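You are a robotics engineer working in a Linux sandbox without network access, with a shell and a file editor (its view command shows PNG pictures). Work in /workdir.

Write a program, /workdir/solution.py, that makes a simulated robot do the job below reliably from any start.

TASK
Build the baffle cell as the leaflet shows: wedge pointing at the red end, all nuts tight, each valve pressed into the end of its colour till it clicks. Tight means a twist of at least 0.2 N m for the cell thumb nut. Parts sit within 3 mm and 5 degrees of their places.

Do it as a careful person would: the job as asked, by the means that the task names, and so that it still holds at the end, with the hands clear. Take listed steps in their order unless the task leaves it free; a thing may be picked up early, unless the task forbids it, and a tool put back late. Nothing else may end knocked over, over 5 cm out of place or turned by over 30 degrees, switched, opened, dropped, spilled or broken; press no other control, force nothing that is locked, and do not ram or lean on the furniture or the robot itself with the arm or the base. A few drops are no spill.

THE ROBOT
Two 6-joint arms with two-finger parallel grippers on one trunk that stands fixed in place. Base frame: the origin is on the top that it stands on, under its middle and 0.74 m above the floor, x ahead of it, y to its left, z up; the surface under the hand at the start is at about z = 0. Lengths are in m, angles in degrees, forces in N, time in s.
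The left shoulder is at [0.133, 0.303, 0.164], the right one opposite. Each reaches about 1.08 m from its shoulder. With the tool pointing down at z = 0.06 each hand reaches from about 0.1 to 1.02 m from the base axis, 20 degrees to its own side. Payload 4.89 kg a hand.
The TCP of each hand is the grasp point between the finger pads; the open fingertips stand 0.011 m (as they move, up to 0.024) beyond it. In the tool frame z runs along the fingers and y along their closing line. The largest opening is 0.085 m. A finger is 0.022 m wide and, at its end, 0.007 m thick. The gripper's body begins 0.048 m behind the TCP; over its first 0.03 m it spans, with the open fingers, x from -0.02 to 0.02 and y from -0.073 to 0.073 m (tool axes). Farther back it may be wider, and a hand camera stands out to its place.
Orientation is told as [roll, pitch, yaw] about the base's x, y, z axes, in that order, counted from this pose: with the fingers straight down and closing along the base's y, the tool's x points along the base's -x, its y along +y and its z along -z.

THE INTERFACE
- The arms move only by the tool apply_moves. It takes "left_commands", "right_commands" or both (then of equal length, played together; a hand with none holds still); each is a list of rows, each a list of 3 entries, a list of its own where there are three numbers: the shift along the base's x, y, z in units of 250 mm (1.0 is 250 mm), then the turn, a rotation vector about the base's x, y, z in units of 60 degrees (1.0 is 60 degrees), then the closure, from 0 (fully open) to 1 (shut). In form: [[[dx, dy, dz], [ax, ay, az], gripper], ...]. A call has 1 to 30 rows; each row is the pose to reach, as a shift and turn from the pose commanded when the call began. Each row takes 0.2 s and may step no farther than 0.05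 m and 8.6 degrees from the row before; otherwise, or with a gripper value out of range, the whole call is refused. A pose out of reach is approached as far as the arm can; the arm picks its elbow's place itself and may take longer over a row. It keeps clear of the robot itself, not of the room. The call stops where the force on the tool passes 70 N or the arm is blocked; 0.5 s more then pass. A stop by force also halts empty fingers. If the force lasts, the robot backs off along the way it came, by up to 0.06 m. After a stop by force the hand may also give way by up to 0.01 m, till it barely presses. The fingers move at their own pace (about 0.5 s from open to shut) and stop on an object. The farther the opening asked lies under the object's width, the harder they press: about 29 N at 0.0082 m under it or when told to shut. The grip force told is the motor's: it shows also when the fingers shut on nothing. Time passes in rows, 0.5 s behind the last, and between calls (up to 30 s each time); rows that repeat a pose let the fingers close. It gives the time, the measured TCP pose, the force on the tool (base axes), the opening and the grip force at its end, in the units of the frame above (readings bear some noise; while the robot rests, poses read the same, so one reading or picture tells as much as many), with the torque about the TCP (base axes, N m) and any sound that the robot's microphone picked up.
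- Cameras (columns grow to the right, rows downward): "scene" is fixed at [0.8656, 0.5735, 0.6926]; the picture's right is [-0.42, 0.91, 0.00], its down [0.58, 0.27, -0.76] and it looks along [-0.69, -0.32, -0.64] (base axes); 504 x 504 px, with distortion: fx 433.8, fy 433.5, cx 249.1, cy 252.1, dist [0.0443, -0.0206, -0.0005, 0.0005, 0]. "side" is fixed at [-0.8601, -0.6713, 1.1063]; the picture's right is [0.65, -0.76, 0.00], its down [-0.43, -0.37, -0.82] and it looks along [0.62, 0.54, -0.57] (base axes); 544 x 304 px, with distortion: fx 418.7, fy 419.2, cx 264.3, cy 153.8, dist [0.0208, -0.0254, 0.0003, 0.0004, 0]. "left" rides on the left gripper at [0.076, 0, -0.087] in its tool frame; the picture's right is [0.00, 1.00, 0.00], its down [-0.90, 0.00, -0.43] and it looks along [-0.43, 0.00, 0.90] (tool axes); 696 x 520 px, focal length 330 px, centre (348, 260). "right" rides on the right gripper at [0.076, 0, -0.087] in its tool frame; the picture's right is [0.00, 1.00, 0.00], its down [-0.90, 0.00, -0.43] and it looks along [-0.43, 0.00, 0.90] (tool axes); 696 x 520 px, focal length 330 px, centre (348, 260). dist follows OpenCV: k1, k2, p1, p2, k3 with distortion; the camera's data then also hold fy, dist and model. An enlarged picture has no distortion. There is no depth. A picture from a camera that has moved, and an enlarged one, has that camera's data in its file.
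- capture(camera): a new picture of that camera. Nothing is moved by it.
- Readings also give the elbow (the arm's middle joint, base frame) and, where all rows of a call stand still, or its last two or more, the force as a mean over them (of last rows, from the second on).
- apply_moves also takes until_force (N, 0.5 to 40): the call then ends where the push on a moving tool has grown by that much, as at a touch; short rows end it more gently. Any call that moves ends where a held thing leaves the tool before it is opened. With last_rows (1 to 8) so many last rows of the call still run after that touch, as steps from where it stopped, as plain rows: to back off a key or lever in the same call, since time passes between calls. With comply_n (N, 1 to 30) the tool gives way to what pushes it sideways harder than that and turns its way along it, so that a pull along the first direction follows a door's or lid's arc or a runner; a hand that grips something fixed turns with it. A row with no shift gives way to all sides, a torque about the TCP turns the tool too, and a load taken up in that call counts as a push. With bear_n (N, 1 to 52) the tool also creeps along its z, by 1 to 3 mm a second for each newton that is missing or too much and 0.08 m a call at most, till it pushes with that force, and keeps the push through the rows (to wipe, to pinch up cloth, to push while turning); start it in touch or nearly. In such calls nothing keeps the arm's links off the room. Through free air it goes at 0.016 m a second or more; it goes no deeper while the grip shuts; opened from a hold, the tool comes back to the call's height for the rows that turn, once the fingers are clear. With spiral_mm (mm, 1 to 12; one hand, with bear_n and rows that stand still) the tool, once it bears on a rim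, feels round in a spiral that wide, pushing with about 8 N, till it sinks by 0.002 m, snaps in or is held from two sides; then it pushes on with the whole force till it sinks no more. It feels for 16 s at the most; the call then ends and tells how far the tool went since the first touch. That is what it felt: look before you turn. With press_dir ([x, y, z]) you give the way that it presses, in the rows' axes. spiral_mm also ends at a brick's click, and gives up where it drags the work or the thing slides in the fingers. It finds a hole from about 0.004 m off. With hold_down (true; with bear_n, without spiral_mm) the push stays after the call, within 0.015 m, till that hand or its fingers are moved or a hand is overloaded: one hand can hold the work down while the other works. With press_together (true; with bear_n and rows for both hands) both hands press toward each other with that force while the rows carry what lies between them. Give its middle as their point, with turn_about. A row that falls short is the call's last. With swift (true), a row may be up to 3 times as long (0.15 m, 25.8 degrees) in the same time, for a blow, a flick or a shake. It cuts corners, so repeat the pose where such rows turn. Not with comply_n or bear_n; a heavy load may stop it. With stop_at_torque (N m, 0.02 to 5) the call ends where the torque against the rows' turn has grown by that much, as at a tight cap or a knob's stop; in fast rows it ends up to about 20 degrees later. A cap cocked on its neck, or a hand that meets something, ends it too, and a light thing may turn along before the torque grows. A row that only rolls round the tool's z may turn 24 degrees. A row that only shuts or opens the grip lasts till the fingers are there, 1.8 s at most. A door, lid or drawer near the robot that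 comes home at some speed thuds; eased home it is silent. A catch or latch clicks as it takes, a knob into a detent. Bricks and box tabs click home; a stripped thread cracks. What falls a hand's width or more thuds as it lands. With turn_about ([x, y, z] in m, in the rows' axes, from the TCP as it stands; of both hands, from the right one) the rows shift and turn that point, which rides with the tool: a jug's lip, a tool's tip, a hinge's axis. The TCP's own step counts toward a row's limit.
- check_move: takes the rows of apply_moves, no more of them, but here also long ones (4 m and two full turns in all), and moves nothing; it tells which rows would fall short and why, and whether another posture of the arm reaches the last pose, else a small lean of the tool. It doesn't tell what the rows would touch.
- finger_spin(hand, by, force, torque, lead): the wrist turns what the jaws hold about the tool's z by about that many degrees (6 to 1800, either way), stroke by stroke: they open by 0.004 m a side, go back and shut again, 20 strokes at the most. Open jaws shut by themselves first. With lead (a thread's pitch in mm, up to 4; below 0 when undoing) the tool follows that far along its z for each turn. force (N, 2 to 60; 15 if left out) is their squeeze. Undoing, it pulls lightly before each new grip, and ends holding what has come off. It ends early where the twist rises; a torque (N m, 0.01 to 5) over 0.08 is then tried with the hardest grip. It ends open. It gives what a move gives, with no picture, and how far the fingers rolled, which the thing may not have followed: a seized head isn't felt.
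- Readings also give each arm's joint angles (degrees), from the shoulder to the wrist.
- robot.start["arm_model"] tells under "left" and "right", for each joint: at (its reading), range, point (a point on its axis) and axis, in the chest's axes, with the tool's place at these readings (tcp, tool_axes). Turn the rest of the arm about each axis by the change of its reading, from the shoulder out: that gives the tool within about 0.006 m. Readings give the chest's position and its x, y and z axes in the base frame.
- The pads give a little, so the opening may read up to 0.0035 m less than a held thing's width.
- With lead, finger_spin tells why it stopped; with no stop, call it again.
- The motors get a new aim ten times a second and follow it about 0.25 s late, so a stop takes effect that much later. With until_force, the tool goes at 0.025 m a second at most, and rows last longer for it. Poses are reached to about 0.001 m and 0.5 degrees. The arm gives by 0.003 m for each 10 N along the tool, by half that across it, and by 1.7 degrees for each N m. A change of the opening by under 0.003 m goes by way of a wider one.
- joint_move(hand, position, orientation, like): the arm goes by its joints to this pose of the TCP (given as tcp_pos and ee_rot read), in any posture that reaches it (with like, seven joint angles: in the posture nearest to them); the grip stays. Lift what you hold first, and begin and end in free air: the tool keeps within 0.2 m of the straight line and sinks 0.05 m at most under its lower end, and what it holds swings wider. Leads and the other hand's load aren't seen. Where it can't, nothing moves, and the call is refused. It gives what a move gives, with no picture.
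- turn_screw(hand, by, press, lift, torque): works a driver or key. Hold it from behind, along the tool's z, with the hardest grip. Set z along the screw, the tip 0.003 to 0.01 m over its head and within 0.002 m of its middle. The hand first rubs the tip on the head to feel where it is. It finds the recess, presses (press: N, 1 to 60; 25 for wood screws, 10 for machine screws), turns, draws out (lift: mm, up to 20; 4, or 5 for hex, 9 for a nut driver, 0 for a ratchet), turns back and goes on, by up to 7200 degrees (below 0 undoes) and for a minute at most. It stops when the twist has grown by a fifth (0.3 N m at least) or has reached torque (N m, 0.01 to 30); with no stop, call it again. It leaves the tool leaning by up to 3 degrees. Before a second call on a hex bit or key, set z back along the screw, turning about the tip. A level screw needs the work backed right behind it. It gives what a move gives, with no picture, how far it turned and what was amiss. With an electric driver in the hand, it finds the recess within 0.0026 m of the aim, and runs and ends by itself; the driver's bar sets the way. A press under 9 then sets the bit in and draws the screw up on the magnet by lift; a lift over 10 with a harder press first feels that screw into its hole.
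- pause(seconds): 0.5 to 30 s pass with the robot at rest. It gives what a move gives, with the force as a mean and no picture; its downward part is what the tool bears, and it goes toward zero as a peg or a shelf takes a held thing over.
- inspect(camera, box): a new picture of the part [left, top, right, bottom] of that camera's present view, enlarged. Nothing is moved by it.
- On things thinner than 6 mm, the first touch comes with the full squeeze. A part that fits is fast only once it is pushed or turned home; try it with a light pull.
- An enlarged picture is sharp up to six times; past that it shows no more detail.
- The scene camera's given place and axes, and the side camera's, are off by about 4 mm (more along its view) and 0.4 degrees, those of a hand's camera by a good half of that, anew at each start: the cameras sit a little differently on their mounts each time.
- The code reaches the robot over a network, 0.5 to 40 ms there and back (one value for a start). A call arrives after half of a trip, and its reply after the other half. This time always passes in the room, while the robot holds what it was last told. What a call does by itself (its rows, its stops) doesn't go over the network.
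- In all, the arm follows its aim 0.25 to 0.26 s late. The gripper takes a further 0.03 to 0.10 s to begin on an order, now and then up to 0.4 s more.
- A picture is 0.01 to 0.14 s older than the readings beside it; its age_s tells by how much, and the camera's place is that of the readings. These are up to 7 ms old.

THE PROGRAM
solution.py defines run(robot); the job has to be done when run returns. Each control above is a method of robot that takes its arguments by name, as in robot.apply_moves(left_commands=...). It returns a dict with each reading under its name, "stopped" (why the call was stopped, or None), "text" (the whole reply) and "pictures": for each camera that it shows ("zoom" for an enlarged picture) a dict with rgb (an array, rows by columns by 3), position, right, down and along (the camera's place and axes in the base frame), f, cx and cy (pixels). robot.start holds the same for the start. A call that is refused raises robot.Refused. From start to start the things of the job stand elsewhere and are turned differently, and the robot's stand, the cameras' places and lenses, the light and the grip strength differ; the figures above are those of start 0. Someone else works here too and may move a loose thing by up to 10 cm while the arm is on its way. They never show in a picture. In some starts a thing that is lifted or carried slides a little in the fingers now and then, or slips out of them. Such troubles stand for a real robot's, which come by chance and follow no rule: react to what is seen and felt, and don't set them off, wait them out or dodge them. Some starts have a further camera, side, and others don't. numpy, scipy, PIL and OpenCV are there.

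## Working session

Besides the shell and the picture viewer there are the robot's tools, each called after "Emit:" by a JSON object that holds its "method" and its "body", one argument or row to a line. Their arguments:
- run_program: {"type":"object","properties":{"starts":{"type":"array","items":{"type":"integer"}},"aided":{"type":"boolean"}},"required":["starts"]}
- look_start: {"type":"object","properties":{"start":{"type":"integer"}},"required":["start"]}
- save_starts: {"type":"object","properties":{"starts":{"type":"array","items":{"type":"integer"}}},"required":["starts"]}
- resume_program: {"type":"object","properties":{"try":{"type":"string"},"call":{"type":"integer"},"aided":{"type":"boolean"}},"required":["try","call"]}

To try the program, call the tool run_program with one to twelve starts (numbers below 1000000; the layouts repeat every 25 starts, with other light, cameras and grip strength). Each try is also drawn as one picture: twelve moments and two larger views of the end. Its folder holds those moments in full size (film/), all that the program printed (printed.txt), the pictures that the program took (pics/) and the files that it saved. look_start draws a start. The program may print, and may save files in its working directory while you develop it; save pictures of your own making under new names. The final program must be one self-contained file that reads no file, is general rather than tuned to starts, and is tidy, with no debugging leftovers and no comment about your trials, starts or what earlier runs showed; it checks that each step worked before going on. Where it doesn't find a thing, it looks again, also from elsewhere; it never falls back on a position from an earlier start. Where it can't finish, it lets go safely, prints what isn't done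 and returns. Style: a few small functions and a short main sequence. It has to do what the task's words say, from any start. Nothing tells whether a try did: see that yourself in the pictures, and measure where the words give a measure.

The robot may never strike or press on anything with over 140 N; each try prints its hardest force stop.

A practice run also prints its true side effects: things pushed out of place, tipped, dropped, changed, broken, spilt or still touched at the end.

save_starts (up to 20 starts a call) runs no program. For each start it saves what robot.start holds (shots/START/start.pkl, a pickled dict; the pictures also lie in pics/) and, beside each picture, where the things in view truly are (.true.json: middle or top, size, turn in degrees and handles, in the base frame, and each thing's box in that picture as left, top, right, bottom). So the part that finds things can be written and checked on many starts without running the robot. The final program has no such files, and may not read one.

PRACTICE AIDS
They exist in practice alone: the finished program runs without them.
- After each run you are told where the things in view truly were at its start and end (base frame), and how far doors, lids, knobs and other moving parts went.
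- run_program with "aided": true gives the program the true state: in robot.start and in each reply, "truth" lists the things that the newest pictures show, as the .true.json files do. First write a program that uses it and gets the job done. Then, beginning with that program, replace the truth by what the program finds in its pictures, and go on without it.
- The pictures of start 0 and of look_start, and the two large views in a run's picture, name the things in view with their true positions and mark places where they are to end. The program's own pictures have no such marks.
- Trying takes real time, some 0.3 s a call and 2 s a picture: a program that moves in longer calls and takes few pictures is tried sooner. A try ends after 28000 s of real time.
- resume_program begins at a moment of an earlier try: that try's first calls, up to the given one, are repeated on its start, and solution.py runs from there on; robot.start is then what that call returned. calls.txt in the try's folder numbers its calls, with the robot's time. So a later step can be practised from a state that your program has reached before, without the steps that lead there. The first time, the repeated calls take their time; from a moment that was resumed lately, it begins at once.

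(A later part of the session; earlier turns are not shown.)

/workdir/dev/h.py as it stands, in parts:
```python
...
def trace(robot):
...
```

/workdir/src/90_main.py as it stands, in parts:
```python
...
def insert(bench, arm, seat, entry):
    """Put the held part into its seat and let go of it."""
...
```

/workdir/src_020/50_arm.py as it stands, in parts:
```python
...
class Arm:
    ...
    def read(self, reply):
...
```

```bash
cd /workdir; cat src/65_looking.py src/70_plans.py
```

```text
# ---------------------------------------------------------------- looking at things

FLAT = (5, 5, 0, 0, 0, 3)                          # spreads for fit(): sliding on the table, and free
LOOSE = (8, 8, 4, 4, 4, 15)
FREE = (8, 8, 8, 20, 20, 20)
RECOGNISED = 0.45                                  # the least match that shows a thing to be there


def surroundings(thing, margin):
    """Points round a thing, for a picture that takes in a margin."""
    corners = apply(thing.pose, thing.kind.shape.corners)
    return np.vstack([corners + margin * np.array(way) for way in itertools.product((-1, 1), (-1, 1), (0,))])


def close_ups(bench, arm, thing, margin):
    """Enlarged pictures of a thing: one, or one of each end of the cell."""
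    if thing is bench.cell:
        frames = [apply(thing.pose, oblong(70, 120, 25, x)) for x in (-120, 120)]
    else:
        frames = [surroundings(thing, margin)]
    return [arm.photograph(frame, bench.screens(thing)) for frame in frames]


def viewpoints(bench, arm, thing, height, end):
    """The clear tool poses from which an arm's camera sees a thing from a height: all (0) or one end (-1, 1)."""
    edges, screens = thing.kind.shape.edges[::5, :3], bench.screens(thing)[2:]
    edges = apply(thing.pose, edges[edges[:, 0] * end >= 0])
    found = []
    for slant, yaw in itertools.product((0.75, 0.4) if thing.kind in VALVES else (0.33, 0.55), range(0, 360, 30)):
        seen_at = CAMERA[:3, 3] + height * np.array([-slant, 0, 1])
        pose = shift(*edges.mean(0)) @ turn(z=yaw) @ DOWN @ shift(*-seen_at)
        if bench.room(arm, pose, alone=True) > 0.015:
            view = arm.view_at(pose, screens=[(arm.posture(pose), np.eye(4)), *screens])
            found.append((view.shows(edges).mean(), pose))
        if yaw == 330 and sum(share > 0.65 for share, _ in found) > 5:
            break
    enough = 0.65 * max([0.5] + [share for share, _ in found])
    return [pose for share, pose in found if share > enough]


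def walk_round(bench, arm, thing, stations):
    """Close-ups of a thing from some stations (height, end), each from another side. One list for each."""
    bench.park(bench.other(arm))
    if not arm.held:
        arm.set_opening(FULL_OPENING)
    visited = []

    def effort(pose):
        novelty = min([gap(pose, earlier)[1] for earlier in visited] + [90])
        return abs(arm.posture(pose).roll - arm.posture(arm.pose).roll) - 4 * novelty

    for station in stations:
        poses = sorted(viewpoints(bench, arm, thing, *station), key=effort)
        way = next(filter(None, (bench.route(arm, pose) for pose in poses[:4])), None)
        if way:
            arm.follow(way)
            visited.append(arm.pose)
            yield close_ups(bench, arm, thing, 0.04)


def calibrate(bench, arm):
    """Learn how an arm's camera sits by looking at the cell from far and near, and from several sides."""
    cell = bench.cell
    views = sum(walk_round(bench, arm, cell, ((0.3, 0), (0.15, -1), (0.28, 1), (0.15, 1), (0.28, -1))), [])
    if len(views) < 6:
        raise Setback(f"the {arm.name} camera has too few views of the cell")
    pose = fit(CELL.shape, cell.pose, views, FLAT, 0.012, camera_spread=(3, 3, 3, 0.4, 0.4, 0.4))
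    if match(CELL.shape, pose, views) < RECOGNISED:
        raise Lost("the cell base is not where it was")
    bench.place(cell, pose)
    arm.mount, arm.calibrated = inverse(camera_pose(views[0].picture)) @ views[0].pose, True


def recognise_valve(shape, guess, views):
    """A valve may stand, lean or lie: its cap tells its axis, and the rest how it is turned about that."""
    def about_cap(pose, *turns):
        poses = [pose @ to_cap @ first @ second @ inverse(to_cap) for first, second in itertools.product(*turns)]
        return [pose for pose in poses if tilt(pose) < 115]

    def best_of(poses):
        poses.sort(key=lambda pose: -support(shape, pose, views, MM))
        return best_fit(shape, poses[:6], views, LOOSE, 0.0015)

    cap, to_cap = Shape(shape.solids[:1]), shift(z=0.05)
    upright = fit(cap, shift(*(guess @ to_cap)[:3, 3]) @ inverse(to_cap), views, (10, 10, 20, 0, 0, 0), 0.012)
    starts = about_cap(upright, [turn(z=heading) for heading in range(0, 360, 45)], [turn(y=50), turn(y=95)])
    pose = best_fit(cap, [upright, *starts], views, FREE, 0.004)
    nudges = [turn(x, y) for x in (-5, 0, 5) for y in (-5, 0, 5)]
    pose = best_of(about_cap(pose, [*nudges, *[turn(x=180) @ nudge for nudge in nudges]],
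                             [turn(z=angle) for angle in range(0, 90, 15)]))
    pose = best_of(about_cap(pose, nudges[4:5], [turn(z=angle) for angle in range(0, 360, 10)]))
    return best_of(about_cap(pose, nudges, [turn(z=angle) for angle in range(0, 360, 90)]))


def recognise_tumbled(kind, guess, views):
    """A part that has fallen may lie on a side, upside down, or aslant on something."""
    shape, middle = kind.shape, shift(*kind.shape.corners.mean(0))
    starts = [shift(*(guess @ middle)[:3, 3]) @ turn(z=heading) @ attitude @ inverse(middle)
              for attitude in kind.attitudes for heading in range(0, 360, 30)]
    poses = sorted((fit(shape, start, views, FREE, 0.006) for start in starts),
                   key=lambda pose: -support(shape, pose, views, MM))
    return best_fit(shape, poses[:4], views, FREE, 0.003)


def recognise(kind, guess, views):
    """The pose of a thing that some views show near a guess."""
    def levelled(pose):
        if tilt(pose) > 3:
            return pose
        pose = moved(pose, UP * -pose[2, 3] * (pose[2, 3] < 2 * MM), swing(pose[:3, 2], UP))
        return fit(shape, pose, views, FLAT, 0.002)

    shape = kind.shape
    if kind is CELL:
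        return fit(shape, guess, views, FLAT, 0.012)
    if kind in VALVES:
        pose = recognise_valve(shape, guess, views)
    else:
        starts = [guess @ shift(x * MM) @ turn(z=angle) for x in (range(-48, 49, 12) if kind is STRIP else (0,))
                  for angle in (range(0, 360, 30) if kind is WEDGE else (0,))]
        pose = best_fit(shape, starts, views, LOOSE, 0.008)
    pose = clearly_best(shape, levelled(fit(shape, guess, views, LOOSE, 0.0015)), levelled(pose), views, 1)
    if kind not in VALVES and match(shape, pose, views) < 0.8:
        pose = clearly_best(shape, pose, levelled(recognise_tumbled(kind, guess, views)), views, 1.2)
    return pose


def examine(bench, thing, arms=None):
    """Measure a thing from two sides, with the arm that is better placed for it."""
    def awkwardness(arm):
        parked = gap(arm.pose, arm.parked)[0] < 0.01
        return abs(np.linalg.norm((thing.pose[:3, 3] - arm.foot)[:2]) - 0.55) + 0.25 * parked

    stations = [(0.24 if thing is bench.cell else 0.2, 0)] * 2
    for arm in arms or sorted(bench.arms, key=awkwardness):
        stops = list(walk_round(bench, arm, thing, stations))
        if len(stops) > 1:
            views = sum(stops, [])
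            pose = recognise(thing.kind, thing.pose, views)
            if match(thing.kind.shape, pose, views) > RECOGNISED:
                return bench.place(thing, pose)
    bench.misses.append(Thing(thing.kind, thing.pose))
    raise Lost(f"the {thing.kind.name} is not where it was")


def confirm(bench, arm, thing, spread=FLAT):
    """Look at a thing from where the arm rests, and follow a small shift of it."""
    views = close_ups(bench, arm, thing, 0.008)
    pose = fit(thing.kind.shape, thing.pose, views, spread, 0.004)
    if match(thing.kind.shape, pose, views) < RECOGNISED:
        raise Lost(f"the {thing.kind.name} is not where it was")
    bench.place(thing, pose)


def overview(bench, attempt):
    """The table as both cameras see it from high up; each attempt looks from other places."""
    views = []
    for arm in bench.arms[::-1]:
        bench.park(bench.other(arm))
        arm.set_opening(FULL_OPENING)
        for y in (0.3, 0.02, -0.27) if arm.side > 0 else (0.62, 0.3, 0):
            x = (0.33, 0.39, 0.27)[attempt % 3]
            bench.travel(arm, shift(x, -arm.side * y, 0.36) @ turn(z=arm.side * 90) @ DOWN)
            screens = [(each.posture(each.pose), np.eye(4)) for each in bench.arms]
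            views.append(arm.photograph(screens=[*screens, (TRUNK, np.eye(4))]))
    return PlanView(views)


def note_things(bench, table):
    """Note where the cell and the loose things are in a plan view, be they on the table or on the cell."""
    bench.place(bench.cell, table.find(CELL, 0)[1])
    table.favour(bench.cell.pose[:3, 3])
    bench.things = [bench.cell] + [thing for thing in bench.things if thing.seat is not None]
    on_cell = CELL.shape.distance(bench.cell.pose, GRID + 0.006 * UP) < 0
    wanted = list(INVENTORY)
    for thing in bench.things:
        table.claim(thing.kind, thing.pose)
        wanted.remove(thing.kind)
    for kind in wanted:
        misses = [miss.pose[:3, 3] for miss in bench.misses if miss.kind is kind]
        trust = 0.6 ** sum(np.linalg.norm((GRID - place)[..., :2], axis=-1) < 0.025 for place in misses)
        if kind in VALVES:
            levels = [(height, 1) for height in (0.004, -0.02, -0.04, 0.024)]
        else:
            levels = [(0, ~on_cell)] + [(z, 0.8 * on_cell) for z in (0.013, 0.026, 0.04) if kind in bench.handled]
        score, pose = max((table.find(kind, height, trust * where) for height, where in levels), key=lambda found: found[0])
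        if score > 0.05:
            bench.things.append(Thing(kind, pose))
            table.claim(kind, pose)


def survey(bench, attempt):
    """Find everything afresh. The valves get a close look at once, as they may stand or lie."""
    note_things(bench, overview(bench, attempt))
    if all(arm.calibrated for arm in bench.arms):
        examine(bench, bench.cell)
    for arm in bench.arms:
        if not arm.calibrated:
            calibrate(bench, arm)
    for valve in bench.loose(RED_VALVE) + bench.loose(BLUE_VALVE):
        with suppress(Lost):
            examine(bench, valve)
# ---------------------------------------------------------------- choosing a hand and a grip

PLAY = 0.012                                       # how much wider than a part the fingers come to it
LIFT, HOVER = 0.015, 0.055                         # a part is lifted straight up, then drawn back to this far off
ENOUGH_ROOM = 0.006
LEANS = (0,), (15, -15, 30, -30), (45, -45, 58, -58)


@dataclass(eq=False)
class Transfer:
    """One way to take a thing to a goal."""
    arm: Arm
    grip: np.ndarray          # the tool's pose in the thing's frame
    width: float
    goal: np.ndarray
    merit: float


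def drawn_back(pose):
    return moved(pose, LIFT * UP) @ shift(z=LIFT - HOVER)


def grip_pose(kind, x, angle, width, lean):
    """The tool's pose in a part's frame. Leaning by over 90 degrees, it comes from the underside."""
    if abs(lean) > 90:
        tips = shift(-4 * np.sign(lean) * MM, 0, kind.shape.corners[:, 2].max() - 10 * MM)
    else:
        tips = shift(z=max(kind.tips, 2 + 11 * np.sin(np.radians(abs(lean)))) * MM)
    return shift(x * MM) @ turn(z=angle) @ tips @ turn(y=lean) @ DOWN @ shift(z=-fingertip_reach(width * MM))


def transfers(bench, thing, pose, goals, grips, leans):
    """The ways to take a thing from a pose to one of some goals with room for the arm."""
    known = {}

    def merit_at(arm, low, high, opening, load):
        key = arm, opening, (low.round(4) + 0.0).tobytes()
        if key not in known:
            room = functools.partial(bench.clearance, arm, opening=opening, spared=[thing], alone=True)
            known[key] = None
            if arm.posture(moved(high, 0.08 * UP)).possible and room(low) > 0.5 * MM and room(high, load=load) > 2 * MM:
                known[key] = min(room(moved(low, 0.004 * UP)), ENOUGH_ROOM) / MM - abs(arm.posture(low).roll) / 150
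        return known[key]

    for (x, angle, width), lean, arm in itertools.product(grips, leans, bench.arms):
        grip = grip_pose(thing.kind, x, angle, width, lean)
        load = thing.kind.shape, inverse(grip)
        first = merit_at(arm, pose @ grip, drawn_back(pose @ grip), width * MM + PLAY, load)
        for goal in goals if first is not None else ():
            second = merit_at(arm, goal @ grip, moved(goal @ grip, HOVER * UP), width * MM + PLAY / 2, load)
            if second is not None:
                effort = abs(lean) / 12 + abs(x) / 60 + gap(arm.pose, pose)[0]
                yield Transfer(arm, grip, width * MM, goal, first + second - effort)


def choose(bench, thing, goals, grips, lean_sets):
    """The best transfer that the robot itself says it can make, with the way to its start; or None."""
    for leans in lean_sets:
        found = transfers(bench, thing, thing.pose, goals, grips, leans)
        for transfer in sorted(found, key=lambda transfer: -transfer.merit)[:5]:
            arm, start, end = transfer.arm, thing.pose @ transfer.grip, transfer.goal @ transfer.grip
            bench.park(bench.other(arm))
            arm.set_opening(transfer.width + PLAY)
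            high = [moved(pose, 0.1 * UP) for pose in (drawn_back(start), end)]
            way = bench.route(arm, drawn_back(start), [start, start, high[0], *crossing(arm, *high, 0), end, end])
            if way:
                return transfer, way
    return None


def free_places(bench, thing, attitude=np.eye(4)):
    """Poses on the bare table near the cell where a thing could be put in some attitude, the nearest first."""
    shape = thing.kind.shape
    rest = shift(z=-apply(attitude, shape.corners)[:, 2].min()) @ attitude
    places = [shift(x, bench.cell.pose[1, 3] + y)
              for x in np.arange(0.17, 0.43, 0.05) for y in np.arange(-0.4, 0.36, 0.05)]
    places.sort(key=lambda place: gap(place, thing.pose)[0])
    symmetry = min(2, len(thing.kind.alike)) if tilt(attitude) < 1 else 1
    for place, angle in itertools.product(places, range(0, 360 // symmetry, 45)):
        pose = place @ turn(z=angle) @ rest
        if all(parting(shape, pose, *obstacle) > 0.025 for obstacle in bench.obstacles([thing])):
            yield pose


def alike_poses(kind, pose):
    return [pose @ turn(z=angle) for angle in kind.alike]


def choose_detour(bench, thing, goals):
    """A transfer to a free place from which a thing can be taken to its goal, with the way to its start; or None.

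    What is upside down is laid on its side first.
    """
    kind = thing.kind
    if tilt(thing.pose) > 120:
        places, lean_sets = free_places(bench, thing, kind.attitudes[1]), [(135, -135)]
    else:
        handy = (pose for pose in free_places(bench, thing) if any(transfers(bench, thing, pose, goals, kind.grips, (0,))))
        places, lean_sets = (alike for pose in handy for alike in alike_poses(kind, pose)[:2]), LEANS
    plans = (choose(bench, thing, list(itertools.islice(places, 24)), kind.grips + kind.end_grips, lean_sets)
             for _ in range(3))
    return next(filter(None, plans), None)


def summit(thing):
    """The point on top of a thing's middle."""
    points = apply(thing.pose, skin(thing.kind.shape))
    middle = (points.min(0) + points.max(0))[:2] / 2
    distances = np.linalg.norm(points[:, :2] - middle, axis=1)
    return np.r_[middle, points[distances < distances.min() + 0.012, 2].max()]


def strokes(bench, thing):
    """Fingertip places and shifts: rising ones tip a flat thing off its edge, level ones slide a thing into the open."""
    def room_after(offset):
        pose = moved(thing.pose, offset + MM * UP)
        return min(parting(thing.kind.shape, pose, *obstacle) for obstacle in bench.obstacles([thing]))

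    top, least = summit(thing), min(room_after(0), 0) - 2 * MM
    if 60 < tilt(thing.pose) < 120 and thing.kind not in VALVES:
        for way in (unit(thing.pose[:3, 2] * [side, side, 0]) for side in (-1, 1)):
            if room_after(0.025 * way) > 0.005:
                yield top - 0.022 * way - 0.008 * UP, 0.035 * way + 0.012 * UP
    offsets = [turn(z=heading)[:3, 0] * length for heading in range(0, 360, 15) for length in (0.04, 0.08, 0.13)]
    offsets.sort(key=lambda offset: 0.3 * abs((top + offset)[0] - 0.33) - min(room_after(offset), 0.08)
                 - np.linalg.norm(offset) / 5)
    for offset in offsets:
        if 0.1 < (top + offset)[0] < 0.47 and all(room_after(offset * share) > least for share in np.linspace(0.1, 1, 10)):
            yield top, offset


def choose_stroke(bench, thing):
    """The first stroke that an arm has room for: the arm, its pose with shut fingers, and the shift."""
    for (place, offset), arm in itertools.product(strokes(bench, thing), bench.arms):
        poses = [shift(*(place + fingertip_reach(0) * UP)) @ turn(z=yaw) @ DOWN for yaw in range(0, 360, 30)]
        for pose in sorted(poses, key=lambda pose: abs(arm.posture(pose).roll)):
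            way = [pose, *in_steps(pose, [moved(pose, offset)], 0.01, 1), moved(pose, HOVER * UP)]
            if all(bench.clearance(arm, step, 0, [thing], alone=True) > 2 * MM for step in way):
                return arm, pose, offset
    raise Setback(f"no hand can get at the {thing.kind.name}")


def choose_spin(bench, nut):
    """The arm with the most room to turn all round over a nut, and its grip with the wrist at mid travel."""
    def grip_at(arm, roll):
        grip = grip_pose(NUT, *NUT.grips[0], 0)
        return grip @ turn(z=roll - arm.posture(nut.pose @ grip).roll)

    def merit(arm):
        room = min(bench.clearance(arm, nut.pose @ grip_at(arm, roll), 0.04, [nut, bench.cell], alone=True)
                   for roll in range(-160, 161, 40))
        return min(room, ENOUGH_ROOM) / MM - gap(arm.pose, nut.pose)[0]

    arm = max(bench.arms, key=merit)
    return arm, grip_at(arm, 0)
```

```bash
cd /workdir; cat src/80_handling.py src/90_main.py; cat dev/h.py dev/sol_drop.py dev/sol_dev.py; cat dev/vis.py; ls dev runs
```

```text
# ---------------------------------------------------------------- taking and placing

def holds(arm):
    """Whether the fingers stand as far apart as one of the held thing's grips is wide."""
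    return any(abs(arm.width - width * MM + 0.001) < 0.004 for _, _, width in arm.held.kind.grips)


def check_hold(arm):
    if not holds(arm):
        raise Lost(f"the {arm.held.kind.name} is not in the hand")


def look_in_hand(arm):
    """Measure how the held thing sits in the fingers."""
    check_hold(arm)
    thing, shape = arm.held, arm.held.kind.shape
    views = [arm.view_at(np.eye(4), arm.photograph(surroundings(thing, 0.008)).picture)]
    slips = [shift(x) @ turn(y=pitch) @ arm.load for x in (-0.008, 0, 0.008) for pitch in (-12, 0, 12)]
    load = clearly_best(shape, fit(shape, arm.load, views, (2, 1, 0.3, 0.3, 1, 2), 0.002),
                        best_fit(shape, slips, views, (6, 1, 6, 1, 10, 4), 0.005), views, 1.25)
    if match(shape, load, views) < RECOGNISED:
        raise Setback(f"the {thing.kind.name} sits badly in the hand")
    arm.load, thing.pose = load, arm.pose @ load


def reach_round(bench, arm, thing, grip):
    """From close above a thing, bring the open fingers down on both sides of it."""
    confirm(bench, arm, thing)
    grasp = thing.pose @ grip
    arm.aim(moved(grasp, LIFT * UP))
    if arm.feel(grasp, 6):
        if gap(arm.pose, grasp)[0] > 0.003:
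            raise Setback(f"the fingers met something beside the {thing.kind.name}")
        arm.follow([moved(arm.pose, MM * UP)])
    confirm(bench, arm, thing)


def take(bench, thing, transfer, way):
    arm = transfer.arm
    arm.follow(way)
    reach_round(bench, arm, thing, transfer.grip)
    arm.set_opening(0)
    arm.held, arm.load = thing, inverse(arm.pose) @ thing.pose
    bench.handled.add(thing.kind)
    check_hold(arm)
    grasp, on_table = arm.meant, abs(thing.pose[2, 3]) < MM
    if arm.feel(between(grasp, drawn_back(grasp), 0.3) if on_table else moved(grasp, LIFT * UP), 10):
        check_hold(arm)
        let_go(arm)
        raise Setback(f"the {thing.kind.name} does not come free")
    arm.follow([drawn_back(grasp)], step=0.015)
    check_hold(arm)


def holding_at(arm, pose, height=0.0):
    """The tool pose that puts the held thing a height over a pose."""
    return moved(pose, height * UP) @ inverse(arm.load)


def height_over(arm, pose):
    return arm.held.pose[2, 3] - pose[2, 3]


def let_go(arm):
    arm.ease()
    arm.held = None
    arm.set_opening(arm.width + PLAY / 2 + 0.001)
    arm.follow([moved(arm.pose, LIFT * UP), drawn_back(arm.pose)], step=0.015)


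def set_down(bench, arm, pose):
    """Stand the held thing on the table."""
    bench.travel(arm, holding_at(arm, pose, HOVER))
    with suppress(Setback):
        look_in_hand(arm)
    arm.follow([holding_at(arm, pose, HOVER - 0.01)])
    if not arm.feel(holding_at(arm, pose, 0.006), 4):
        arm.feel(holding_at(arm, pose, -0.002), 3)
    let_go(arm)


def put_aside(bench, arm):
    """Stand the held thing on the nearest free place that the hand gets to, or else on what is under it."""
    thing = arm.held
    for pose in free_places(bench, thing):
        if (bench.clearance(arm, holding_at(arm, pose, 0.012), arm.width + PLAY / 2, [thing]) > 0.002
                and bench.route(arm, holding_at(arm, pose, HOVER), [holding_at(arm, pose)] * 2)):
            return set_down(bench, arm, pose)
    arm.feel(moved(arm.pose, -arm.pose[2, 3] * UP), 4)
    let_go(arm)


def nudge(bench, thing):
    """Move a thing that no hand gets round with the shut fingertips: tip it off its edge, or slide it into the open."""
    arm, start, offset = choose_stroke(bench, thing)
    on_edge = offset[2] > 0
    bench.park(bench.other(arm))
    arm.set_opening(0)
    bench.travel(arm, moved(start, HOVER * UP))
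    confirm(bench, arm, thing)
    arm.aim(moved(start, 0.006 * UP))
    if on_edge:
        arm.follow([start, moved(start, offset)], step=0.005, until_force=5)
    elif arm.feel(moved(start, -0.006 * UP), 2):
        arm.play(in_steps(arm.meant, [moved(arm.meant, offset)], 0.005, 1), bear_n=4, press_dir=[0, 0, -1])
    thing.pose = moved(thing.pose, (arm.pose - start)[:3, 3] * [1, 1, 0] * (0.4 if on_edge else 0.9))
    arm.follow([moved(arm.pose, HOVER * UP)], step=0.015)


def free_hands(bench):
    """After a setback: draw the hands up out of the work, and put down what they hold."""
    for arm in bench.arms:
        if arm.held and not holds(arm):
            arm.held = None
        if arm.pose[2, 3] < 0.13:
            arm.ease()
            if arm.feel(moved(arm.pose, (0.13 - arm.pose[2, 3]) * UP), 12) and arm.held:
                let_go(arm)
        if arm.held:
            put_aside(bench, arm)
# ---------------------------------------------------------------- the leaflet's steps

ATTEMPTS = 6
THREAD_PITCH, THREAD_LENGTH, TIGHT = 1.25, 7, 0.3  # mm, mm, N m


@dataclass(eq=False)
class Step:
    kind: Kind
    seat: np.ndarray          # the part's place in the cell's frame
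    entry: float              # how far over that it first meets the cell
    part: Thing = None


def leaflet_steps():
    """What goes where, in the leaflet's order. The nuts go on crosswise, as far as their thread begins."""
    nut_height = SLEEVE_TOP + THREAD_LENGTH
    rows = [(WEDGE, -52, 0, PLATE_TOP, KEY_TOP), (DIAMOND, 0, 0, PLATE_TOP, KEY_TOP), (BAR, 52, 0, PLATE_TOP, KEY_TOP),
            (STRIP, 0, 33, PLATE_TOP, STUD_TOP), (STRIP, 0, -33, PLATE_TOP, STUD_TOP), (WINDOW, 0, 0, 23, STUD_TOP),
            *[(NUT, *STUDS[i], nut_height, STUD_TOP) for i in (0, 3, 1, 2)],
            (RED_VALVE, -120.1, 0, 23, PORT_TOP), (BLUE_VALVE, 120.1, 0, 23, PORT_TOP)]
    return [Step(kind, shift(x * MM, y * MM, z * MM), (top - z) * MM) for kind, x, y, z, top in rows]


def sits_at(part, goal):
    """Whether a part, as last seen, is in a place: not beside it, not resting higher, and not turned."""
    offset, rotation = difference(goal, part.pose)
    rise = (apply(part.pose, part.kind.shape.corners) - apply(goal, part.kind.shape.corners))[:, 2].max()
    straight = np.linalg.norm(rotation) < 4.5 or part.kind in (NUT, *VALVES) and tilt(part.pose) < 8
    return np.hypot(*offset[:2]) < 2.5 * MM and rise < 2.5 * MM and straight


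def present(bench, arm, seat, entry):
    """Bring the held part to just over its entry, by a fresh look at it and at the cell. Tells its goal."""
    over = max(entry + 0.02, 0.04)
    bench.travel(arm, holding_at(arm, bench.cell.pose @ seat, over))
    try:
        confirm(bench, arm, bench.cell, (0.3, 0.3, 0, 0, 0, 0.08))
    except Lost:
        examine(bench, bench.cell, [arm])
        bench.travel(arm, holding_at(arm, bench.cell.pose @ seat, over))
    look_in_hand(arm)
    goal = bench.cell.pose @ seat
    arm.aim(holding_at(arm, goal, entry + 0.003))
    return goal


def lower(arm, goal, entry):
    """Lower the held part onto its goal, pushing harder while it stops short; a valve until it clicks.

    Where it rests on the entry, it feels round for the way in. Tells whether it is home.
    """
    arm.sounds, above = "", holding_at(arm, goal, height_over(arm, goal))
    clicks = arm.held.kind in VALVES
    for force in (5, 10, 16, 24) if clicks else (5, 10, 16):
        arm.feel(moved(above, -(height_over(arm, goal) + MM + GIVE * force) * UP), force)
        if not (clicks and "snap" in arm.sounds):
            check_hold(arm)
        if height_over(arm, goal) > entry - 0.003:
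            arm.bear_down(8, spiral_mm=3)
            if height_over(arm, goal) > entry - 0.002:
                return False
        if "snap" in arm.sounds if clicks else height_over(arm, goal) < 1.5 * MM:
            return True
        above = arm.pose
    return not clicks and height_over(arm, goal) < entry / 2


def insert(bench, arm, seat, entry):
    """Put the held part into its seat and let go of it."""
    for _ in range(3):
        goal = present(bench, arm, seat, entry)
        if lower(arm, goal, entry):
            arm.held.seat = seat
            return let_go(arm)
        arm.ease()
        if arm.feel(moved(arm.pose, (entry + 0.02 - height_over(arm, goal)) * UP), 12):
            break
        examine(bench, bench.cell, [arm])
    raise Setback(f"the {arm.held.kind.name} does not go into its place")


def bring(bench, part, step):
    """Take a loose part to its seat if a hand can, and else to a handier place."""
    goals = alike_poses(part.kind, bench.cell.pose @ step.seat)
    plan = choose(bench, part, goals, part.kind.grips, LEANS)
    if plan:
        take(bench, part, *plan)
        insert(bench, plan[0].arm, inverse(bench.cell.pose) @ plan[0].goal, step.entry)
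        examine(bench, bench.cell)
    elif plan := choose_detour(bench, part, goals):
        take(bench, part, *plan)
        set_down(bench, plan[0].arm, plan[0].goal)
    else:
        nudge(bench, part)


def fit_part(bench, step):
    """Bring the nearest part of a step's kind to its place, until a look shows that it sits right."""
    if step.part not in bench.things:
        parts = bench.loose(step.kind)
        if not parts:
            raise Lost(f"no {step.kind.name} is to be seen")
        step.part = min(parts, key=lambda part: gap(part.pose, bench.cell.pose @ step.seat)[0])
    part = step.part
    for _ in range(6):
        examine(bench, part)
        seats = [seat for seat in alike_poses(part.kind, step.seat) if sits_at(part, bench.cell.pose @ seat)]
        if seats and (part.seat is not None or part.kind not in VALVES):  # a valve must have been heard to click
            part.seat = seats[0]
            return
        part.seat = None
        bring(bench, part, step)
    raise Setback(f"the {part.kind.name} does not sit right")


def tighten(bench, step):
    """Run a nut down its stud until it is tight, and see that it lies on the window."""
    nut = step.part
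    examine(bench, nut)
    arm, grip = choose_spin(bench, nut)
    bench.park(bench.other(arm))
    arm.set_opening(0.027 + PLAY)
    bench.travel(arm, drawn_back(nut.pose @ grip))
    reach_round(bench, arm, nut, grip)
    for _ in range(5):
        reply = arm.read(bench.robot.finger_spin(hand=arm.name, by=1080, force=15, torque=TIGHT, lead=THREAD_PITCH))
        if reply["stopped"]:
            break
    arm.closure = 1 - arm.width / FULL_OPENING
    arm.follow([moved(arm.pose, HOVER * UP)], step=0.015)
    nut.seat = moved(step.seat, -THREAD_LENGTH * MM * UP)
    examine(bench, bench.cell)
    examine(bench, nut)
    if "torque asked" not in (reply["stopped"] or "") or not sits_at(nut, bench.cell.pose @ nut.seat):
        raise Setback("a thumb nut is not tight")


def persist(bench, action, step):
    """Do an action. After a setback, free the hands, look everything over anew and try again."""
    for attempt in range(ATTEMPTS):
        try:
            if attempt or not bench.things:
                free_hands(bench)
                survey(bench, attempt)
            return action(bench, step)
        except (Setback, bench.robot.Refused) as setback:
            print(f"Setback: {setback}.")
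    raise Setback(f"the {step.kind.name} could not be fitted")


def run(robot):
    bench, steps = Bench(robot), leaflet_steps()
    try:
        for arm in bench.arms:
            arm.follow([moved(arm.pose, (0.38 - arm.pose[2, 3]) * UP)])
        while steps:
            persist(bench, fit_part, steps[0])
            if steps[0].kind is NUT:
                persist(bench, tighten, steps[0])
            steps.pop(0)
        print("The baffle cell is built.")
    except (Setback, robot.Refused) as setback:
        print(f"Stopped: {setback}. Not done: {', '.join(step.kind.name for step in steps)}.")
    with suppress(Setback, robot.Refused):
        free_hands(bench)
        for arm in bench.arms:
            bench.park(arm)
"""development harness: tracing and overlays"""
import vis,time,os,pickle,sys,builtins
from vis import *
STATE={'n':0,'out':'.','t':0,'calls':0}
LOG=[]
def note(*a):
    with open('log.txt','a') as f: builtins.print(f"[{STATE['t']:6.1f} #{STATE['calls']}]",*a,file=f)
def say(*a): note(*a); builtins.print(f"[{STATE['t']:.0f}]",*a,flush=True)
def mm(P): return (P[:3,3]*1000).round(1), difference(np.eye(4),P)[1].round(1)
def overlay(tag,shape,pose,views):
    STATE['n']+=1
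    tile([draw(v,[(shape,pose)]) for v in views],f"{STATE['out']}/o{STATE['n']:03d}_{tag}.jpg",min(4,len(views)))
NAME={id(k.shape):k.name for k in vis.INVENTORY}
def pack(v):
    sc=[]
    for s,p in v.screens:
        sc.append((NAME.get(id(s)) or (s if isinstance(s,vis.Posture) else ('trunk' if s is vis.TRUNK else ('hand',round(2*(s.solids[0].corners[:,1].max()*-1000))))),p))
    return cv2.imencode('.jpg',v.picture['rgb'],[1,97])[1],{k:x for k,x in v.picture.items() if k!='rgb'},v.pose,sc
def unpack(d):
    im,pic,pose,sc=d; S={k.name:k.shape for k in vis.INVENTORY}; S['trunk']=vis.TRUNK
    return vis.View({**pic,'rgb':cv2.imdecode(im,1)},pose,[(vis.Shape(vis.hand_shape(s[1]).solids[:-2]) if isinstance(s,tuple) else S[s] if isinstance(s,str) else s,p) for s,p in sc])
def load(f):
    d=pickle.load(open(f,'rb')); d['views']=[unpack(v) for v in d['views']]; d['kind']=[k for k in vis.INVENTORY if k.name==d['name']][0] if d['name'] else None; return d
def dump(tag,name,pose,guess,views):
    pickle.dump(dict(name=name,pose=pose,guess=guess,views=[pack(v) for v in views]),open(f"o{STATE['n']:03d}_{tag}.pkl",'wb'))
class Counting:
    def __init__(s,r): s._r=r; s.start=r.start; s.Refused=r.Refused
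    def __getattr__(s,n):
        f=getattr(s._r,n)
        def call(**k):
            STATE['calls']+=1; r=f(**k); STATE['t']=r.get('time',STATE['t'])
            if n=='finger_spin': note('spin',r.get('fingers rolled'),r.get('strokes'),r['stopped'],r[k['hand']+'_tcp_pos'])
            for l in r['text'].split('\n'):
                if l.startswith('heard'): note(l)
            return r
        return call
def trace(robot):
    g=vars(vis); STATE['t']=robot.start['time']; A=g['Arm']; g['print']=say
    m=g['match']
    def match(shape,pose,views):
        r=m(shape,pose,views); fr=sys._getframe(1); f=fr.f_code.co_name
        if f in('calibrate','examine','confirm','look_in_hand'):
            key=(f,id(views),pose.tobytes())
            if key!=STATE.get('key'):
                STATE['key']=key; L=fr.f_locals; name=NAME[id(shape)]; guess=L['arm'].load if f=='look_in_hand' else L['thing'].pose if 'thing' in L else pose
                overlay(f,shape,pose,views); d=difference(guess,pose)
                note(f"o{STATE['n']:03d}",f,name,L['arm'].name,round(r,2),*mm(pose),'moved',(d[0]/MM).round(1),d[1].round(1))
                if (f=='calibrate' or r<0.6 or 'valve' in name or f=='look_in_hand' or (f=='examine' and name!='cell base')): dump(f,name,pose,guess,views)
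        return r
    g['match']=match
    pl=A.play
    def play(self,poses,**o):
        r=pl(self,poses,**o)
        if r or (o and o.get('until_force')!=12): note('play',o,r and r[15:70],'off',(difference(poses[-1],self.pose)[0]*1000).round(1),'F',self.reply[self.name+'_ft_force'],'w',self.width)
        return r
    A.play=play
    def wrap(name,before=None,after=None):
        f=g[name]
        def w(*a,**k):
            if before: before(*a,**k)
            t0=time.process_time(); r=f(*a,**k)
            if after: after(r,time.process_time()-t0,*a,**k)
            return r
        g[name]=w
    def plan(r,dt,b,thing,goals,grips,leans):
        note('choose',thing.kind.name,r and (r[0].arm.name,round(r[0].merit,1),*mm(r[0].grip)),round(dt,1))
    wrap('choose',after=plan)
    wrap('choose_detour',before=lambda *a:say('detour',a[1].kind.name),after=lambda r,dt,*a:note('detour to',r and mm(r[0].goal),round(dt,1)))
    wrap('choose_stroke',after=lambda r,dt,*a:say('stroke',a[1].kind.name,r[0].name,*mm(r[1]),(r[2]/MM).round(),round(dt,1)))
    wrap('lower',after=lambda r,dt,arm,goal,entry:note('lower',r,round(vis.height_over(arm,goal)/MM,1)))
    def persist(b,action,step): STATE['bench']=b; STATE.setdefault('steps',[]).append(step); note('=====',action.__name__,step.kind.name); store(b,step)
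    wrap('persist',before=persist)
    def mis(r,dt,p,goal):
        e=difference(np.eye(4),inverse(goal)@p.pose)
        if np.linalg.norm(e[0])<0.015 and abs(e[1][2])<(7.5 if p.kind is vis.NUT else 90): note('sits',p.kind.name,r,(e[0]/MM).round(1),e[1].round(1))
    wrap('sits_at',after=mis)
    wrap('calibrate',after=lambda r,dt,b,a:note('mount',a.name,*mm(a.mount)[:1],difference(np.eye(4),a.mount)[1].round(2)))
    def things(r,dt,b,table):
        STATE['n']+=1; dump('survey',None,None,None,table.views)
        note(f"o{STATE['n']:03d} things",round(dt,1),[(t.kind.name,*(t.pose[:3,3]/MM).round().astype(int).tolist()) for t in b.things if t.seat is None])
    wrap('note_things',after=things)
    return Counting(robot)
def store(b,step):
    if b.things: pickle.dump(([(t.kind.name,t.pose,t.seat) for t in b.things],[(a.mount,a.bias,a.closure) for a in b.arms]),open(f"state{STATE['calls']:04d}.pkl",'wb'))
def restore(robot,file):
    st=dict(robot.start); pics=dict(st.get('pictures') or {})
    for n in ('left','right'):
        if n not in pics: pics[n]=robot.capture(camera=n)['pictures'][n]
    st['pictures']=pics; robot.start=st
    things,arms=pickle.load(open(f'/workdir/runs/{file}','rb'))
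    b=vis.Bench(robot); K={k.name:k for k in vis.INVENTORY}
    b.things=[vis.Thing(K[n],p,s) for n,p,s in things]; b.cell=b.things[0]
    for a,(m,bi,c) in zip(b.arms,arms): a.mount,a.bias,a.closure,a.calibrated=m,bi,c,True; a.read(robot.start)
    steps=vis.leaflet_steps()
    for s in steps:
        for t in b.things:
            if t.kind is s.kind and t.seat is not None and gap(t.seat,s.seat)[0]<0.01: s.part=t
    return b,steps
import sys
sys.path.insert(0,'/workdir/dev')
import h,vis
import numpy as np
def run(robot):
    rng=np.random.default_rng(int(abs(robot.start['right_tcp_pos'][0]*1e4+robot.start['left_tcp_pos'][1]*1e5)))
    robot=h.trace(robot); g=vars(vis); S={'drop':False}; done=set()
    present,rows,play=g['present'],vis.Arm.rows,vis.Arm.play
    def my_present(b,arm,seat,entry):
        t=arm.held
        if t.kind.name not in done and rng.random()<(0.55 if t.kind is vis.NUT else 0.4): S['drop']=True; done.add(t.kind.name)
        try: return present(b,arm,seat,entry)
        finally: S['drop']=False
    def my_play(self,poses,**o):
        if S['drop'] and self.held:
            S['drop']=False; R=rows(self,poses); L=R[self.name+'_commands']; k=int(rng.integers(max(0,len(L)//3),len(L)-1))
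            self.closure=float(np.clip(1-(self.width+0.012)/0.085,0,1))
            for r in L[k:]: r[2]=self.closure
            h.say('DROP',self.held.kind.name,k,len(L),h.mm(poses[k])[0])
            return self.read(self.robot.apply_moves(**R,**o))['stopped']
        return play(self,poses,**o)
    g['present']=my_present; vis.Arm.play=my_play
    def no_tighten(b,step): pass
    g['tighten']=no_tighten
    vis.run(robot)
import sys
sys.path.insert(0,'/workdir/dev')
import h,vis
def run(robot):
    vis.run(h.trace(robot))
    b=h.STATE['bench']; steps=list(dict.fromkeys(h.STATE['steps']))
    if len(steps)==12 and steps[-1].part and steps[-1].part.seat is not None and int(robot.start['right_tcp_pos'][0]*1e4)%2:
        try:
            for s in steps[6:8]:
                h.note('===== again'); vis.tighten(b,s)
            for a in b.arms: b.park(a)
        except vis.Setback as e: print(e)
import pickle,glob,json,sys,os
for f in sorted(glob.glob('/workdir/src/[1-9]*.py')): exec(compile(open(f).read(),f,'exec'))
from tile import tile
np.set_printoptions(precision=3,suppress=True,linewidth=170)
def campose(p):
    T=np.eye(4); R=np.c_[p['right'],p['down'],p['along']]
    T[:3,:3]=Rotation.from_matrix(R).as_matrix(); T[:3,3]=p['position']; return T
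def draw(view,items,im=None):
    im=np.ascontiguousarray(view.picture['rgb'][:,:,::-1]).copy() if im is None else im
    for shape,pose in items:
        s=silhouette(shape,pose,view); o,c=find_edges(view,*s,1.35*MM)
        for (u,v),ok in zip(view.pixels(s[0]),c*(abs(o)<0.45*MM)):
            cv2.circle(im,(int(round(u*8)),int(round(v*8))),10,(0,255,0) if ok>0.5 else (255,0,255),-1,cv2.LINE_AA,3)
    return im
def ortho(view,pose,z,hx,hy,res):
    xs=np.arange(-hx,hx,res)+res/2; ys=-(np.arange(-hy,hy,res)+res/2)
    X,Y=np.meshgrid(xs,ys); P=np.stack([X,Y,np.full(X.shape,z)],-1)*MM
    return np.clip(view.sample(apply(pose,P)),0,255).astype(np.uint8)[:,:,::-1].copy()
def joint(make,theta,pose,pics,mount,spread_pose,spread_mount,reach,tspread=3):
    """fit shape parameters, pose and mount"""
    keys=list(theta); drift=np.zeros(12+len(keys)); views=[View(p,None) for p in pics]
    for w in narrowing(reach)+[0.8*MM]*2:
        sh=make(**theta); D=[]
        for k in keys:
            for e in (0.002,-0.002):
                s2=make(**{**theta,k:theta[k]+e})
                if s2.edges.shape==sh.edges.shape: break
            D.append((s2.edges[:,:3]-sh.edges[:,:3])/e/MM)
        R,O,W=[],[],[]
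        for v in views:
            v.pose=campose(v.picture)@mount
            tones=sh.tones; sh.tones=np.arange(len(tones)); p,a,o,idx=silhouette(sh,pose,v); sh.tones=tones
            off,c=find_edges(v,p,a,o,tones[idx],w)
            b=inverse(v.pose)
            R.append(np.c_[twist_rows(p,o,pose[:3,3]),-twist_rows(apply(b,p),o@b[:3,:3].T,0),np.array([np.sum(d[idx]@pose[:3,:3].T*o,1) for d in D]).T.reshape(len(p),len(D))]); O.append(off/MM); W.append(c)
        R,O,W=np.vstack(R),np.concatenate(O),np.concatenate(W)
        ch=solve_robustly(R,O,W,np.r_[spread_pose,spread_mount,[tspread]*len(keys)],drift,w/MM/2); drift+=ch
        pose=moved(pose,ch[:3]*MM,ch[3:6]); mount=mount@moved(np.eye(4),ch[6:9]*MM,ch[9:12])
        theta={k:theta[k]+d for k,d in zip(keys,ch[12:])}
    print('mad',np.median(abs(O[W>.5])).round(3),'pose',pose[:3,3]*1000,difference(np.eye(4),pose)[1],'mount',mount[:3,3]*1000,difference(np.eye(4),mount)[1],'match',np.array([match(sh,pose,[v]) for v in views]).round(2))
    print({k:round(float(v),2) for k,v in theta.items()})
    return theta,pose,mount,views
KINDS={'baffle cell base':CELL,'yellow wedge baffle':WEDGE,'green diamond baffle':DIAMOND,'orange bar baffle':BAR,'black spacer strip':STRIP,'clear cell window':WINDOW,'cell thumb nut':NUT,'red cell valve':RED_VALVE,'blue cell valve':BLUE_VALVE,'fitting stand':STAND,'leaflet':LEAFLET}
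def true_things(things):
    out=[]
    for t in things:
        k=KINDS.get(t['name'])
        if k is None: continue
        P=shift(t['centre'][0],t['centre'][1],t['foot_top_z'][0])@turn(z=t['yaw'])
        if k is WEDGE: P=P@shift(0.0025)
        if k in(RED_VALVE,BLUE_VALVE): P=P@shift(0,-0.005)
        if k is LEAFLET:
            P=P@turn(z=90)
            if P[0,0]<0: P=P@turn(z=180)
            P=P@shift(-0.0965)
        th=Thing(k,P); th.true=t; out.append(th)
    return out
def layout(s):
    seen={}
    for f in glob.glob(f'/workdir/shots/{s%25}/pics/*.true.json'):
        for t in json.load(open(f))['things']: seen[(t['name'],tuple(t['centre']))]=t
    return list(seen.values())
class Fake:
    class Refused(Exception): pass
    def __init__(s,n): s.start=pickle.load(open(f'/workdir/shots/{n}/start.pkl','rb'))
    def check_move(s,**k): return {'text':'ok'}
def survey_views(s):
    b=Bench(Fake(s%25)); V=[]
    for o in pickle.load(open(f'/workdir/dev/sv/{s}.pkl','rb')):
        arm=b.arms[o['name']=='right']; idle=b.other(arm); arm.pose=o['pose']; idle.pose=o['other']; arm.width=o['width']
        V.append(arm.view_at(arm.pose,o['pic'],[(a.posture(a.pose),np.eye(4)) for a in b.arms]+[(TRUNK,np.eye(4))]))
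    return b,V
SV=sorted(int(os.path.basename(f)[:-4]) for f in glob.glob('/workdir/dev/sv/*.pkl'))
dev:
__pycache__
a.png
around.sh
b.png
c.png
cal3.pkl
ex.py
g1.py
g2.py
g3.py
geo.pkl
geo2.pkl
h.py
hand.pkl
keys.pkl
m_scene0.png
m_scene1.png
m_scene2.png
mont.py
sol_dev.py
sol_drag.py
sol_drop.py
sv
t1.py
t10.py
t11.py
t12.py
t13.py
t14.py
t15.py
t16.py
t17.py
t18.py
t19.py
t2.py
t20.py
t21.py
t22.py
t23.py
t3.py
t4.py
t5.py
t6.py
t7.py
t8.py
t9.py
tile.py
valve.pkl
vis.py
vis0.py

runs:
003_start0
004_start0
005_start0
006_start3
007_start3
008_start14
008_start18
008_start3
008_start6
009_start3
010_start100
010_start101
010_start104
010_start106
010_start107
010_start108
010_start111
010_start113
010_start118
010_start120
010_start122
010_start123
011_start4
012_start14
012_start9
013_start9
014_start9
015_start9
016_start9
017_start9
018_start9
019_start106
019_start14
019_start9
020_start125
020_start126
020_start127
020_start128
020_start130
020_start131
020_start132
020_start133
020_start143
020_start145
020_start147
020_start148
021_start131
022_start154
022_start159
022_start160
022_start161
022_start162
022_start163
022_start164
022_start165
022_start166
022_start167
022_start169
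022_start171
```

```bash
cd /workdir; cat > dev/build.sh <<'EOF'
#!/bin/bash
cd /workdir
python3 - <<'PY'
import glob
open('solution.py','w').write("\n\n".join(open(f).read() for f in sorted(glob.glob('src/*.py'))))
PY
python3 -c "import ast;ast.parse(open('solution.py').read())" && wc solution.py
EOF
chmod +x dev/build.sh; dev/build.sh; cp -r src src_022
cat > dev/sol_dev.py <<'EOF'
import sys
sys.path.insert(0,'/workdir/dev')
import h,vis
def run(robot): vis.run(h.trace(robot))
EOF
cat dev/t14.py dev/t22.py dev/t23.py; tail -n 12 runs/022_start160/log.txt | cut -c1-260
```

```text
 1502  8697 70086 solution.py
from h import *
def bench_for(s):
    b=Bench(Fake(s%25)); T=true_things(layout(s)); b.things=T; b.cell=[t for t in T if t.kind is CELL][0]
    for a in b.arms: a.pose=a.parked
    return b
if __name__=='__main__':
  for s in range(25):
    b=bench_for(s); out=[]
    for t in b.things:
        if t.kind is not STRIP: continue
        r=''
        for arm in b.arms:
            best=[]
            for (x,a,w),lean in itertools.product(STRIP.grips+STRIP.end_grips,sum(LEANS,())):
                g=grip_pose(STRIP,x,a,w,lean); P=t.pose@g
                c=min(b.clearance(arm,moved(P,.004*UP),w*MM+PLAY,[t],alone=True),b.clearance(arm,drawn_back(P),w*MM+PLAY,[t],(STRIP.shape,inverse(g)),alone=True))
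                if c>0.002: best.append((x,a,lean))
            r+=f" {arm.name[0]}{len(best)}/{sum((x,a) in [g[:2] for g in STRIP.grips] for x,a,l in best)}"
        out.append(f"{(t.pose[:2,3]*1000).round().astype(int)}{r}")
    print(s,(b.arms[0].foot*1000).round(),*out)
"""offline: run the whole plan on every layout with a teleporting robot"""
from t14 import *
import time,vis
def play(self,poses,**o):
    self.pose=self.meant=poses[-1]; self.width=(1-self.closure)*FULL_OPENING
    if self.held: self.width=self.w; self.held.pose=self.pose@self.load
vis.Arm.play=play
def move(b,part,plan,over):
    t,way=plan; arm=t.arm; arm.follow(way); arm.pose=part.pose@t.grip; arm.held,arm.load,arm.w=part,inverse(t.grip),t.width; arm.closure=1
    arm.play([drawn_back(arm.pose)]); b.travel(arm,holding_at(arm,t.goal,over)); arm.play([holding_at(arm,t.goal)]); arm.held=None; arm.closure=.6; arm.play([drawn_back(arm.pose)])
def fit_offline(b,part,step):
    out=''
    for _ in range(6):
        goals=alike_poses(part.kind,b.cell.pose@step.seat)
        if plan:=choose(b,part,goals,part.kind.grips,LEANS):
            move(b,part,plan,max(step.entry+.02,.04)); part.seat=step.seat; lean=round(tilt(plan[0].grip@DOWN))
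            return out+plan[0].arm.name[0]+(str(lean) if lean else '')
        elif plan:=choose_detour(b,part,goals): move(b,part,plan,HOVER); out+='D'
        else:
            arm,start,off=choose_stroke(b,part); on_edge=off[2]>0
            if os.environ.get('V'): print(mm(part.pose),part.pose[:3,2],off)
            out+='T' if on_edge else 'S'
            part.pose=shift(*(part.pose[:2,3]+off[:2]*.4))@turn(z=30) if on_edge else moved(part.pose,off*.9)
    return out+'FAIL'
if __name__=='__main__':
  for s in map(int,sys.argv[1:]):
    b=bench_for(s); res=[]; t0=time.time()
    for a in b.arms: a.meant=a.pose
    for step in leaflet_steps():
        part=min(b.loose(step.kind),key=lambda p:gap(p.pose,b.cell.pose@step.seat)[0])
        try: res.append(fit_offline(b,part,step))
        except Setback as e:
            res.append(f'[{e}]'); part.pose=b.cell.pose@step.seat; part.seat=step.seat
            for a in b.arms: a.held=None; a.pose=a.meant=a.parked
    print(s,*res,round(time.time()-t0),flush=True)
"""offline: fallen parts at random places near the cell"""
from t22 import *
def fallen(b,part,rng):
    k=part.kind
    if k in VALVES: att=turn(y=88)@turn(z=rng.choice([0,180,-90 ,90])); att=att if apply(att,k.shape.corners)[:,2].min()>-0.013 else turn(y=88)
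    elif k is WINDOW or k is STRIP: att=np.eye(4)
    else:
        A=k.attitudes if k is NUT else k.attitudes[:-1]; att=A[0] if rng.random()<.3 else A[rng.integers(1,len(A))]
    rest=shift(z=-apply(att,k.shape.corners)[:,2].min())@att
    while True:
        P=b.cell.pose@shift(rng.uniform(-.2,.2),rng.uniform(-.12,.12))@turn(z=rng.uniform(0,360))@rest
        for z in (0,.013,.027):
            Q=moved(P,z*UP)
            if z and CELL.shape.distance(b.cell.pose,(Q[:3,3]*[1,1,0]+.005*UP)[None])[0]>-.01: break
            if all(parting(k.shape,moved(Q,.0012*UP),*o)>.001 for o in b.obstacles([part])) and .1<Q[0,3]<.47: return Q
for seed in map(int,sys.argv[1:]):
    rng=np.random.default_rng(seed); b=bench_for(seed); n=rng.choice([0,1,2,3,4,5,6,7,9,10,11,10,11]); t0=time.time()
    for a in b.arms: a.meant=a.pose
    for i,step in enumerate(leaflet_steps()[:n+1]):
        part=min(b.loose(step.kind),key=lambda p:gap(p.pose,b.cell.pose@step.seat)[0])
        if i<n: part.seat=moved(step.seat,-.007*UP*(step.kind is NUT)); part.pose=b.cell.pose@part.seat
    part.pose=fallen(b,part,rng); L=inverse(b.cell.pose)@part.pose
    try: r=fit_offline(b,part,step)
    except Setback as e: r=f'[{e}]'
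    print(seed,part.kind.name,(L[:3,3]/MM).round().astype(int),round(tilt(L)),r,round(time.time()-t0),flush=True)
[ 307.9 #183] o019 examine cell base left 0.86 [302.8  25.7  -0. ] [  -0.    -0.  -175.6] moved [-0.2 -0.1 -0. ] [-0.  0.  0.]
[ 314.5 #189] o020 examine diamond baffle left 0.96 [303.4  25.4  12.9] [-0.   0.   4.2] moved [ 0.6 -0.3 -0.1] [ 0.  -0.  -0.2]
[ 314.5 #189] sits diamond baffle True [ 0.5 -0.4 -0.1] [ 0.  -0.  -0.2]
[ 314.5 #189] ===== fit_part bar baffle
[ 323.0 #195] o021 examine bar baffle left 0.91 [  38.3 -148.9    0. ] [-0.   0.  81.6] moved [-2.7  1.1  0. ] [-0.  -0.  -8.4]
[ 323.0 #195] Setback: the left arm has no free way to [-0.04  0.22  0.46].
[ 327.6 #196] Setback: the left arm has no free way to [-0.04  0.22  0.46].
[ 330.6 #197] Setback: the left arm has no free way to [-0.04  0.22  0.46].
[ 333.8 #198] Setback: the left arm has no free way to [-0.04  0.22  0.46].
[ 333.8 #198] Setback: the left arm has no free way to [-0.04  0.22  0.46].
[ 333.8 #198] Setback: the left arm has no free way to [-0.04  0.22  0.46].
[ 333.8 #198] Stopped: the bar baffle could not be fitted. Not done: bar baffle, spacer strip, spacer strip, window, thumb nut, thumb nut, thumb nut, thumb nut, red valve, blue valve.
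```

Emit:
{"method": "run_program", "body": {
  "starts": [202]
}}

```text
start 202: the program ran to its end; ended at 2392 s after 993 calls; force stops 0; side effects: none; picture: runs/023_start202/film.png
truly, at the start (base frame, m): baffle cell base middle [0.194, 0.164, 0.026], turned -174.0 degrees; yellow wedge baffle middle [0.373, -0.065, 0.005], turned 30.0 degrees; green diamond baffle middle [0.133, 0.017, 0.005], turned -159.0 degrees; orange bar baffle middle [0.305, -0.146, 0.005], turned -45.0 degrees; black spacer strip middle [0.235, 0.491, 0.005], turned 83.0 degrees; black spacer strip middle [0.313, 0.502, 0.005], turned 88.0 degrees; clear cell window middle [0.408, 0.483, 0.015], turned -81.0 degrees; cell thumb nut middle [0.251, 0.048, 0.008], turned -74.0 degrees; cell thumb nut middle [0.356, 0.063, 0.008], turned 61.0 degrees; cell thumb nut middle [0.288, -0.062, 0.008], turned 12.0 degrees; cell thumb nut middle [0.43, -0.08, 0.008], turned 37.0 degrees; red cell valve middle [0.433, 0.115, 0.029], turned 53.0 degrees; blue cell valve middle [0.424, 0.292, 0.037], turned -95.0 degrees; leaflet middle [0.591, 0.148, 0.133], turned -92.0 degrees; baffle logbook middle [0.595, 0.58, 0.007], turned -86.0 degrees; fitting stand middle [0.417, 0.263, 0.01], turned -95.0 degrees
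truly, at the end (base frame, m): baffle cell base middle [0.19, 0.16, 0.026], turned -179.0 degrees; yellow wedge baffle middle [0.244, 0.161, 0.018], turned 180.0 degrees; green diamond baffle middle [0.19, 0.161, 0.018], turned -179.0 degrees; orange bar baffle middle [0.138, 0.159, 0.018], turned 1.0 degrees; black spacer strip middle [0.19, 0.128, 0.018], turned 1.0 degrees; black spacer strip middle [0.19, 0.193, 0.018], turned 1.0 degrees; clear cell window middle [0.19, 0.16, 0.038], turned -179.0 degrees; cell thumb nut middle [0.267, 0.194, 0.042], turned -89.0 degrees; cell thumb nut middle [0.112, 0.126, 0.042], turned 21.0 degrees; cell thumb nut middle [0.268, 0.128, 0.042], turned 7.0 degrees; cell thumb nut middle [0.111, 0.192, 0.042], turned 64.0 degrees; red cell valve middle [0.31, 0.157, 0.052], turned -179.0 degrees; blue cell valve middle [0.07, 0.154, 0.052], turned -177.0 degrees
Setback: the right arm stopped in row 25 (right hand): the held thing left the tool; the commanded pose is now the measured one.
Setback: the fingers met something beside the spacer strip.
Setback: the left arm stopped in row 5 (left hand): the held thing left the tool; the commanded pose is now the measured one.
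The baffle cell is built.
```

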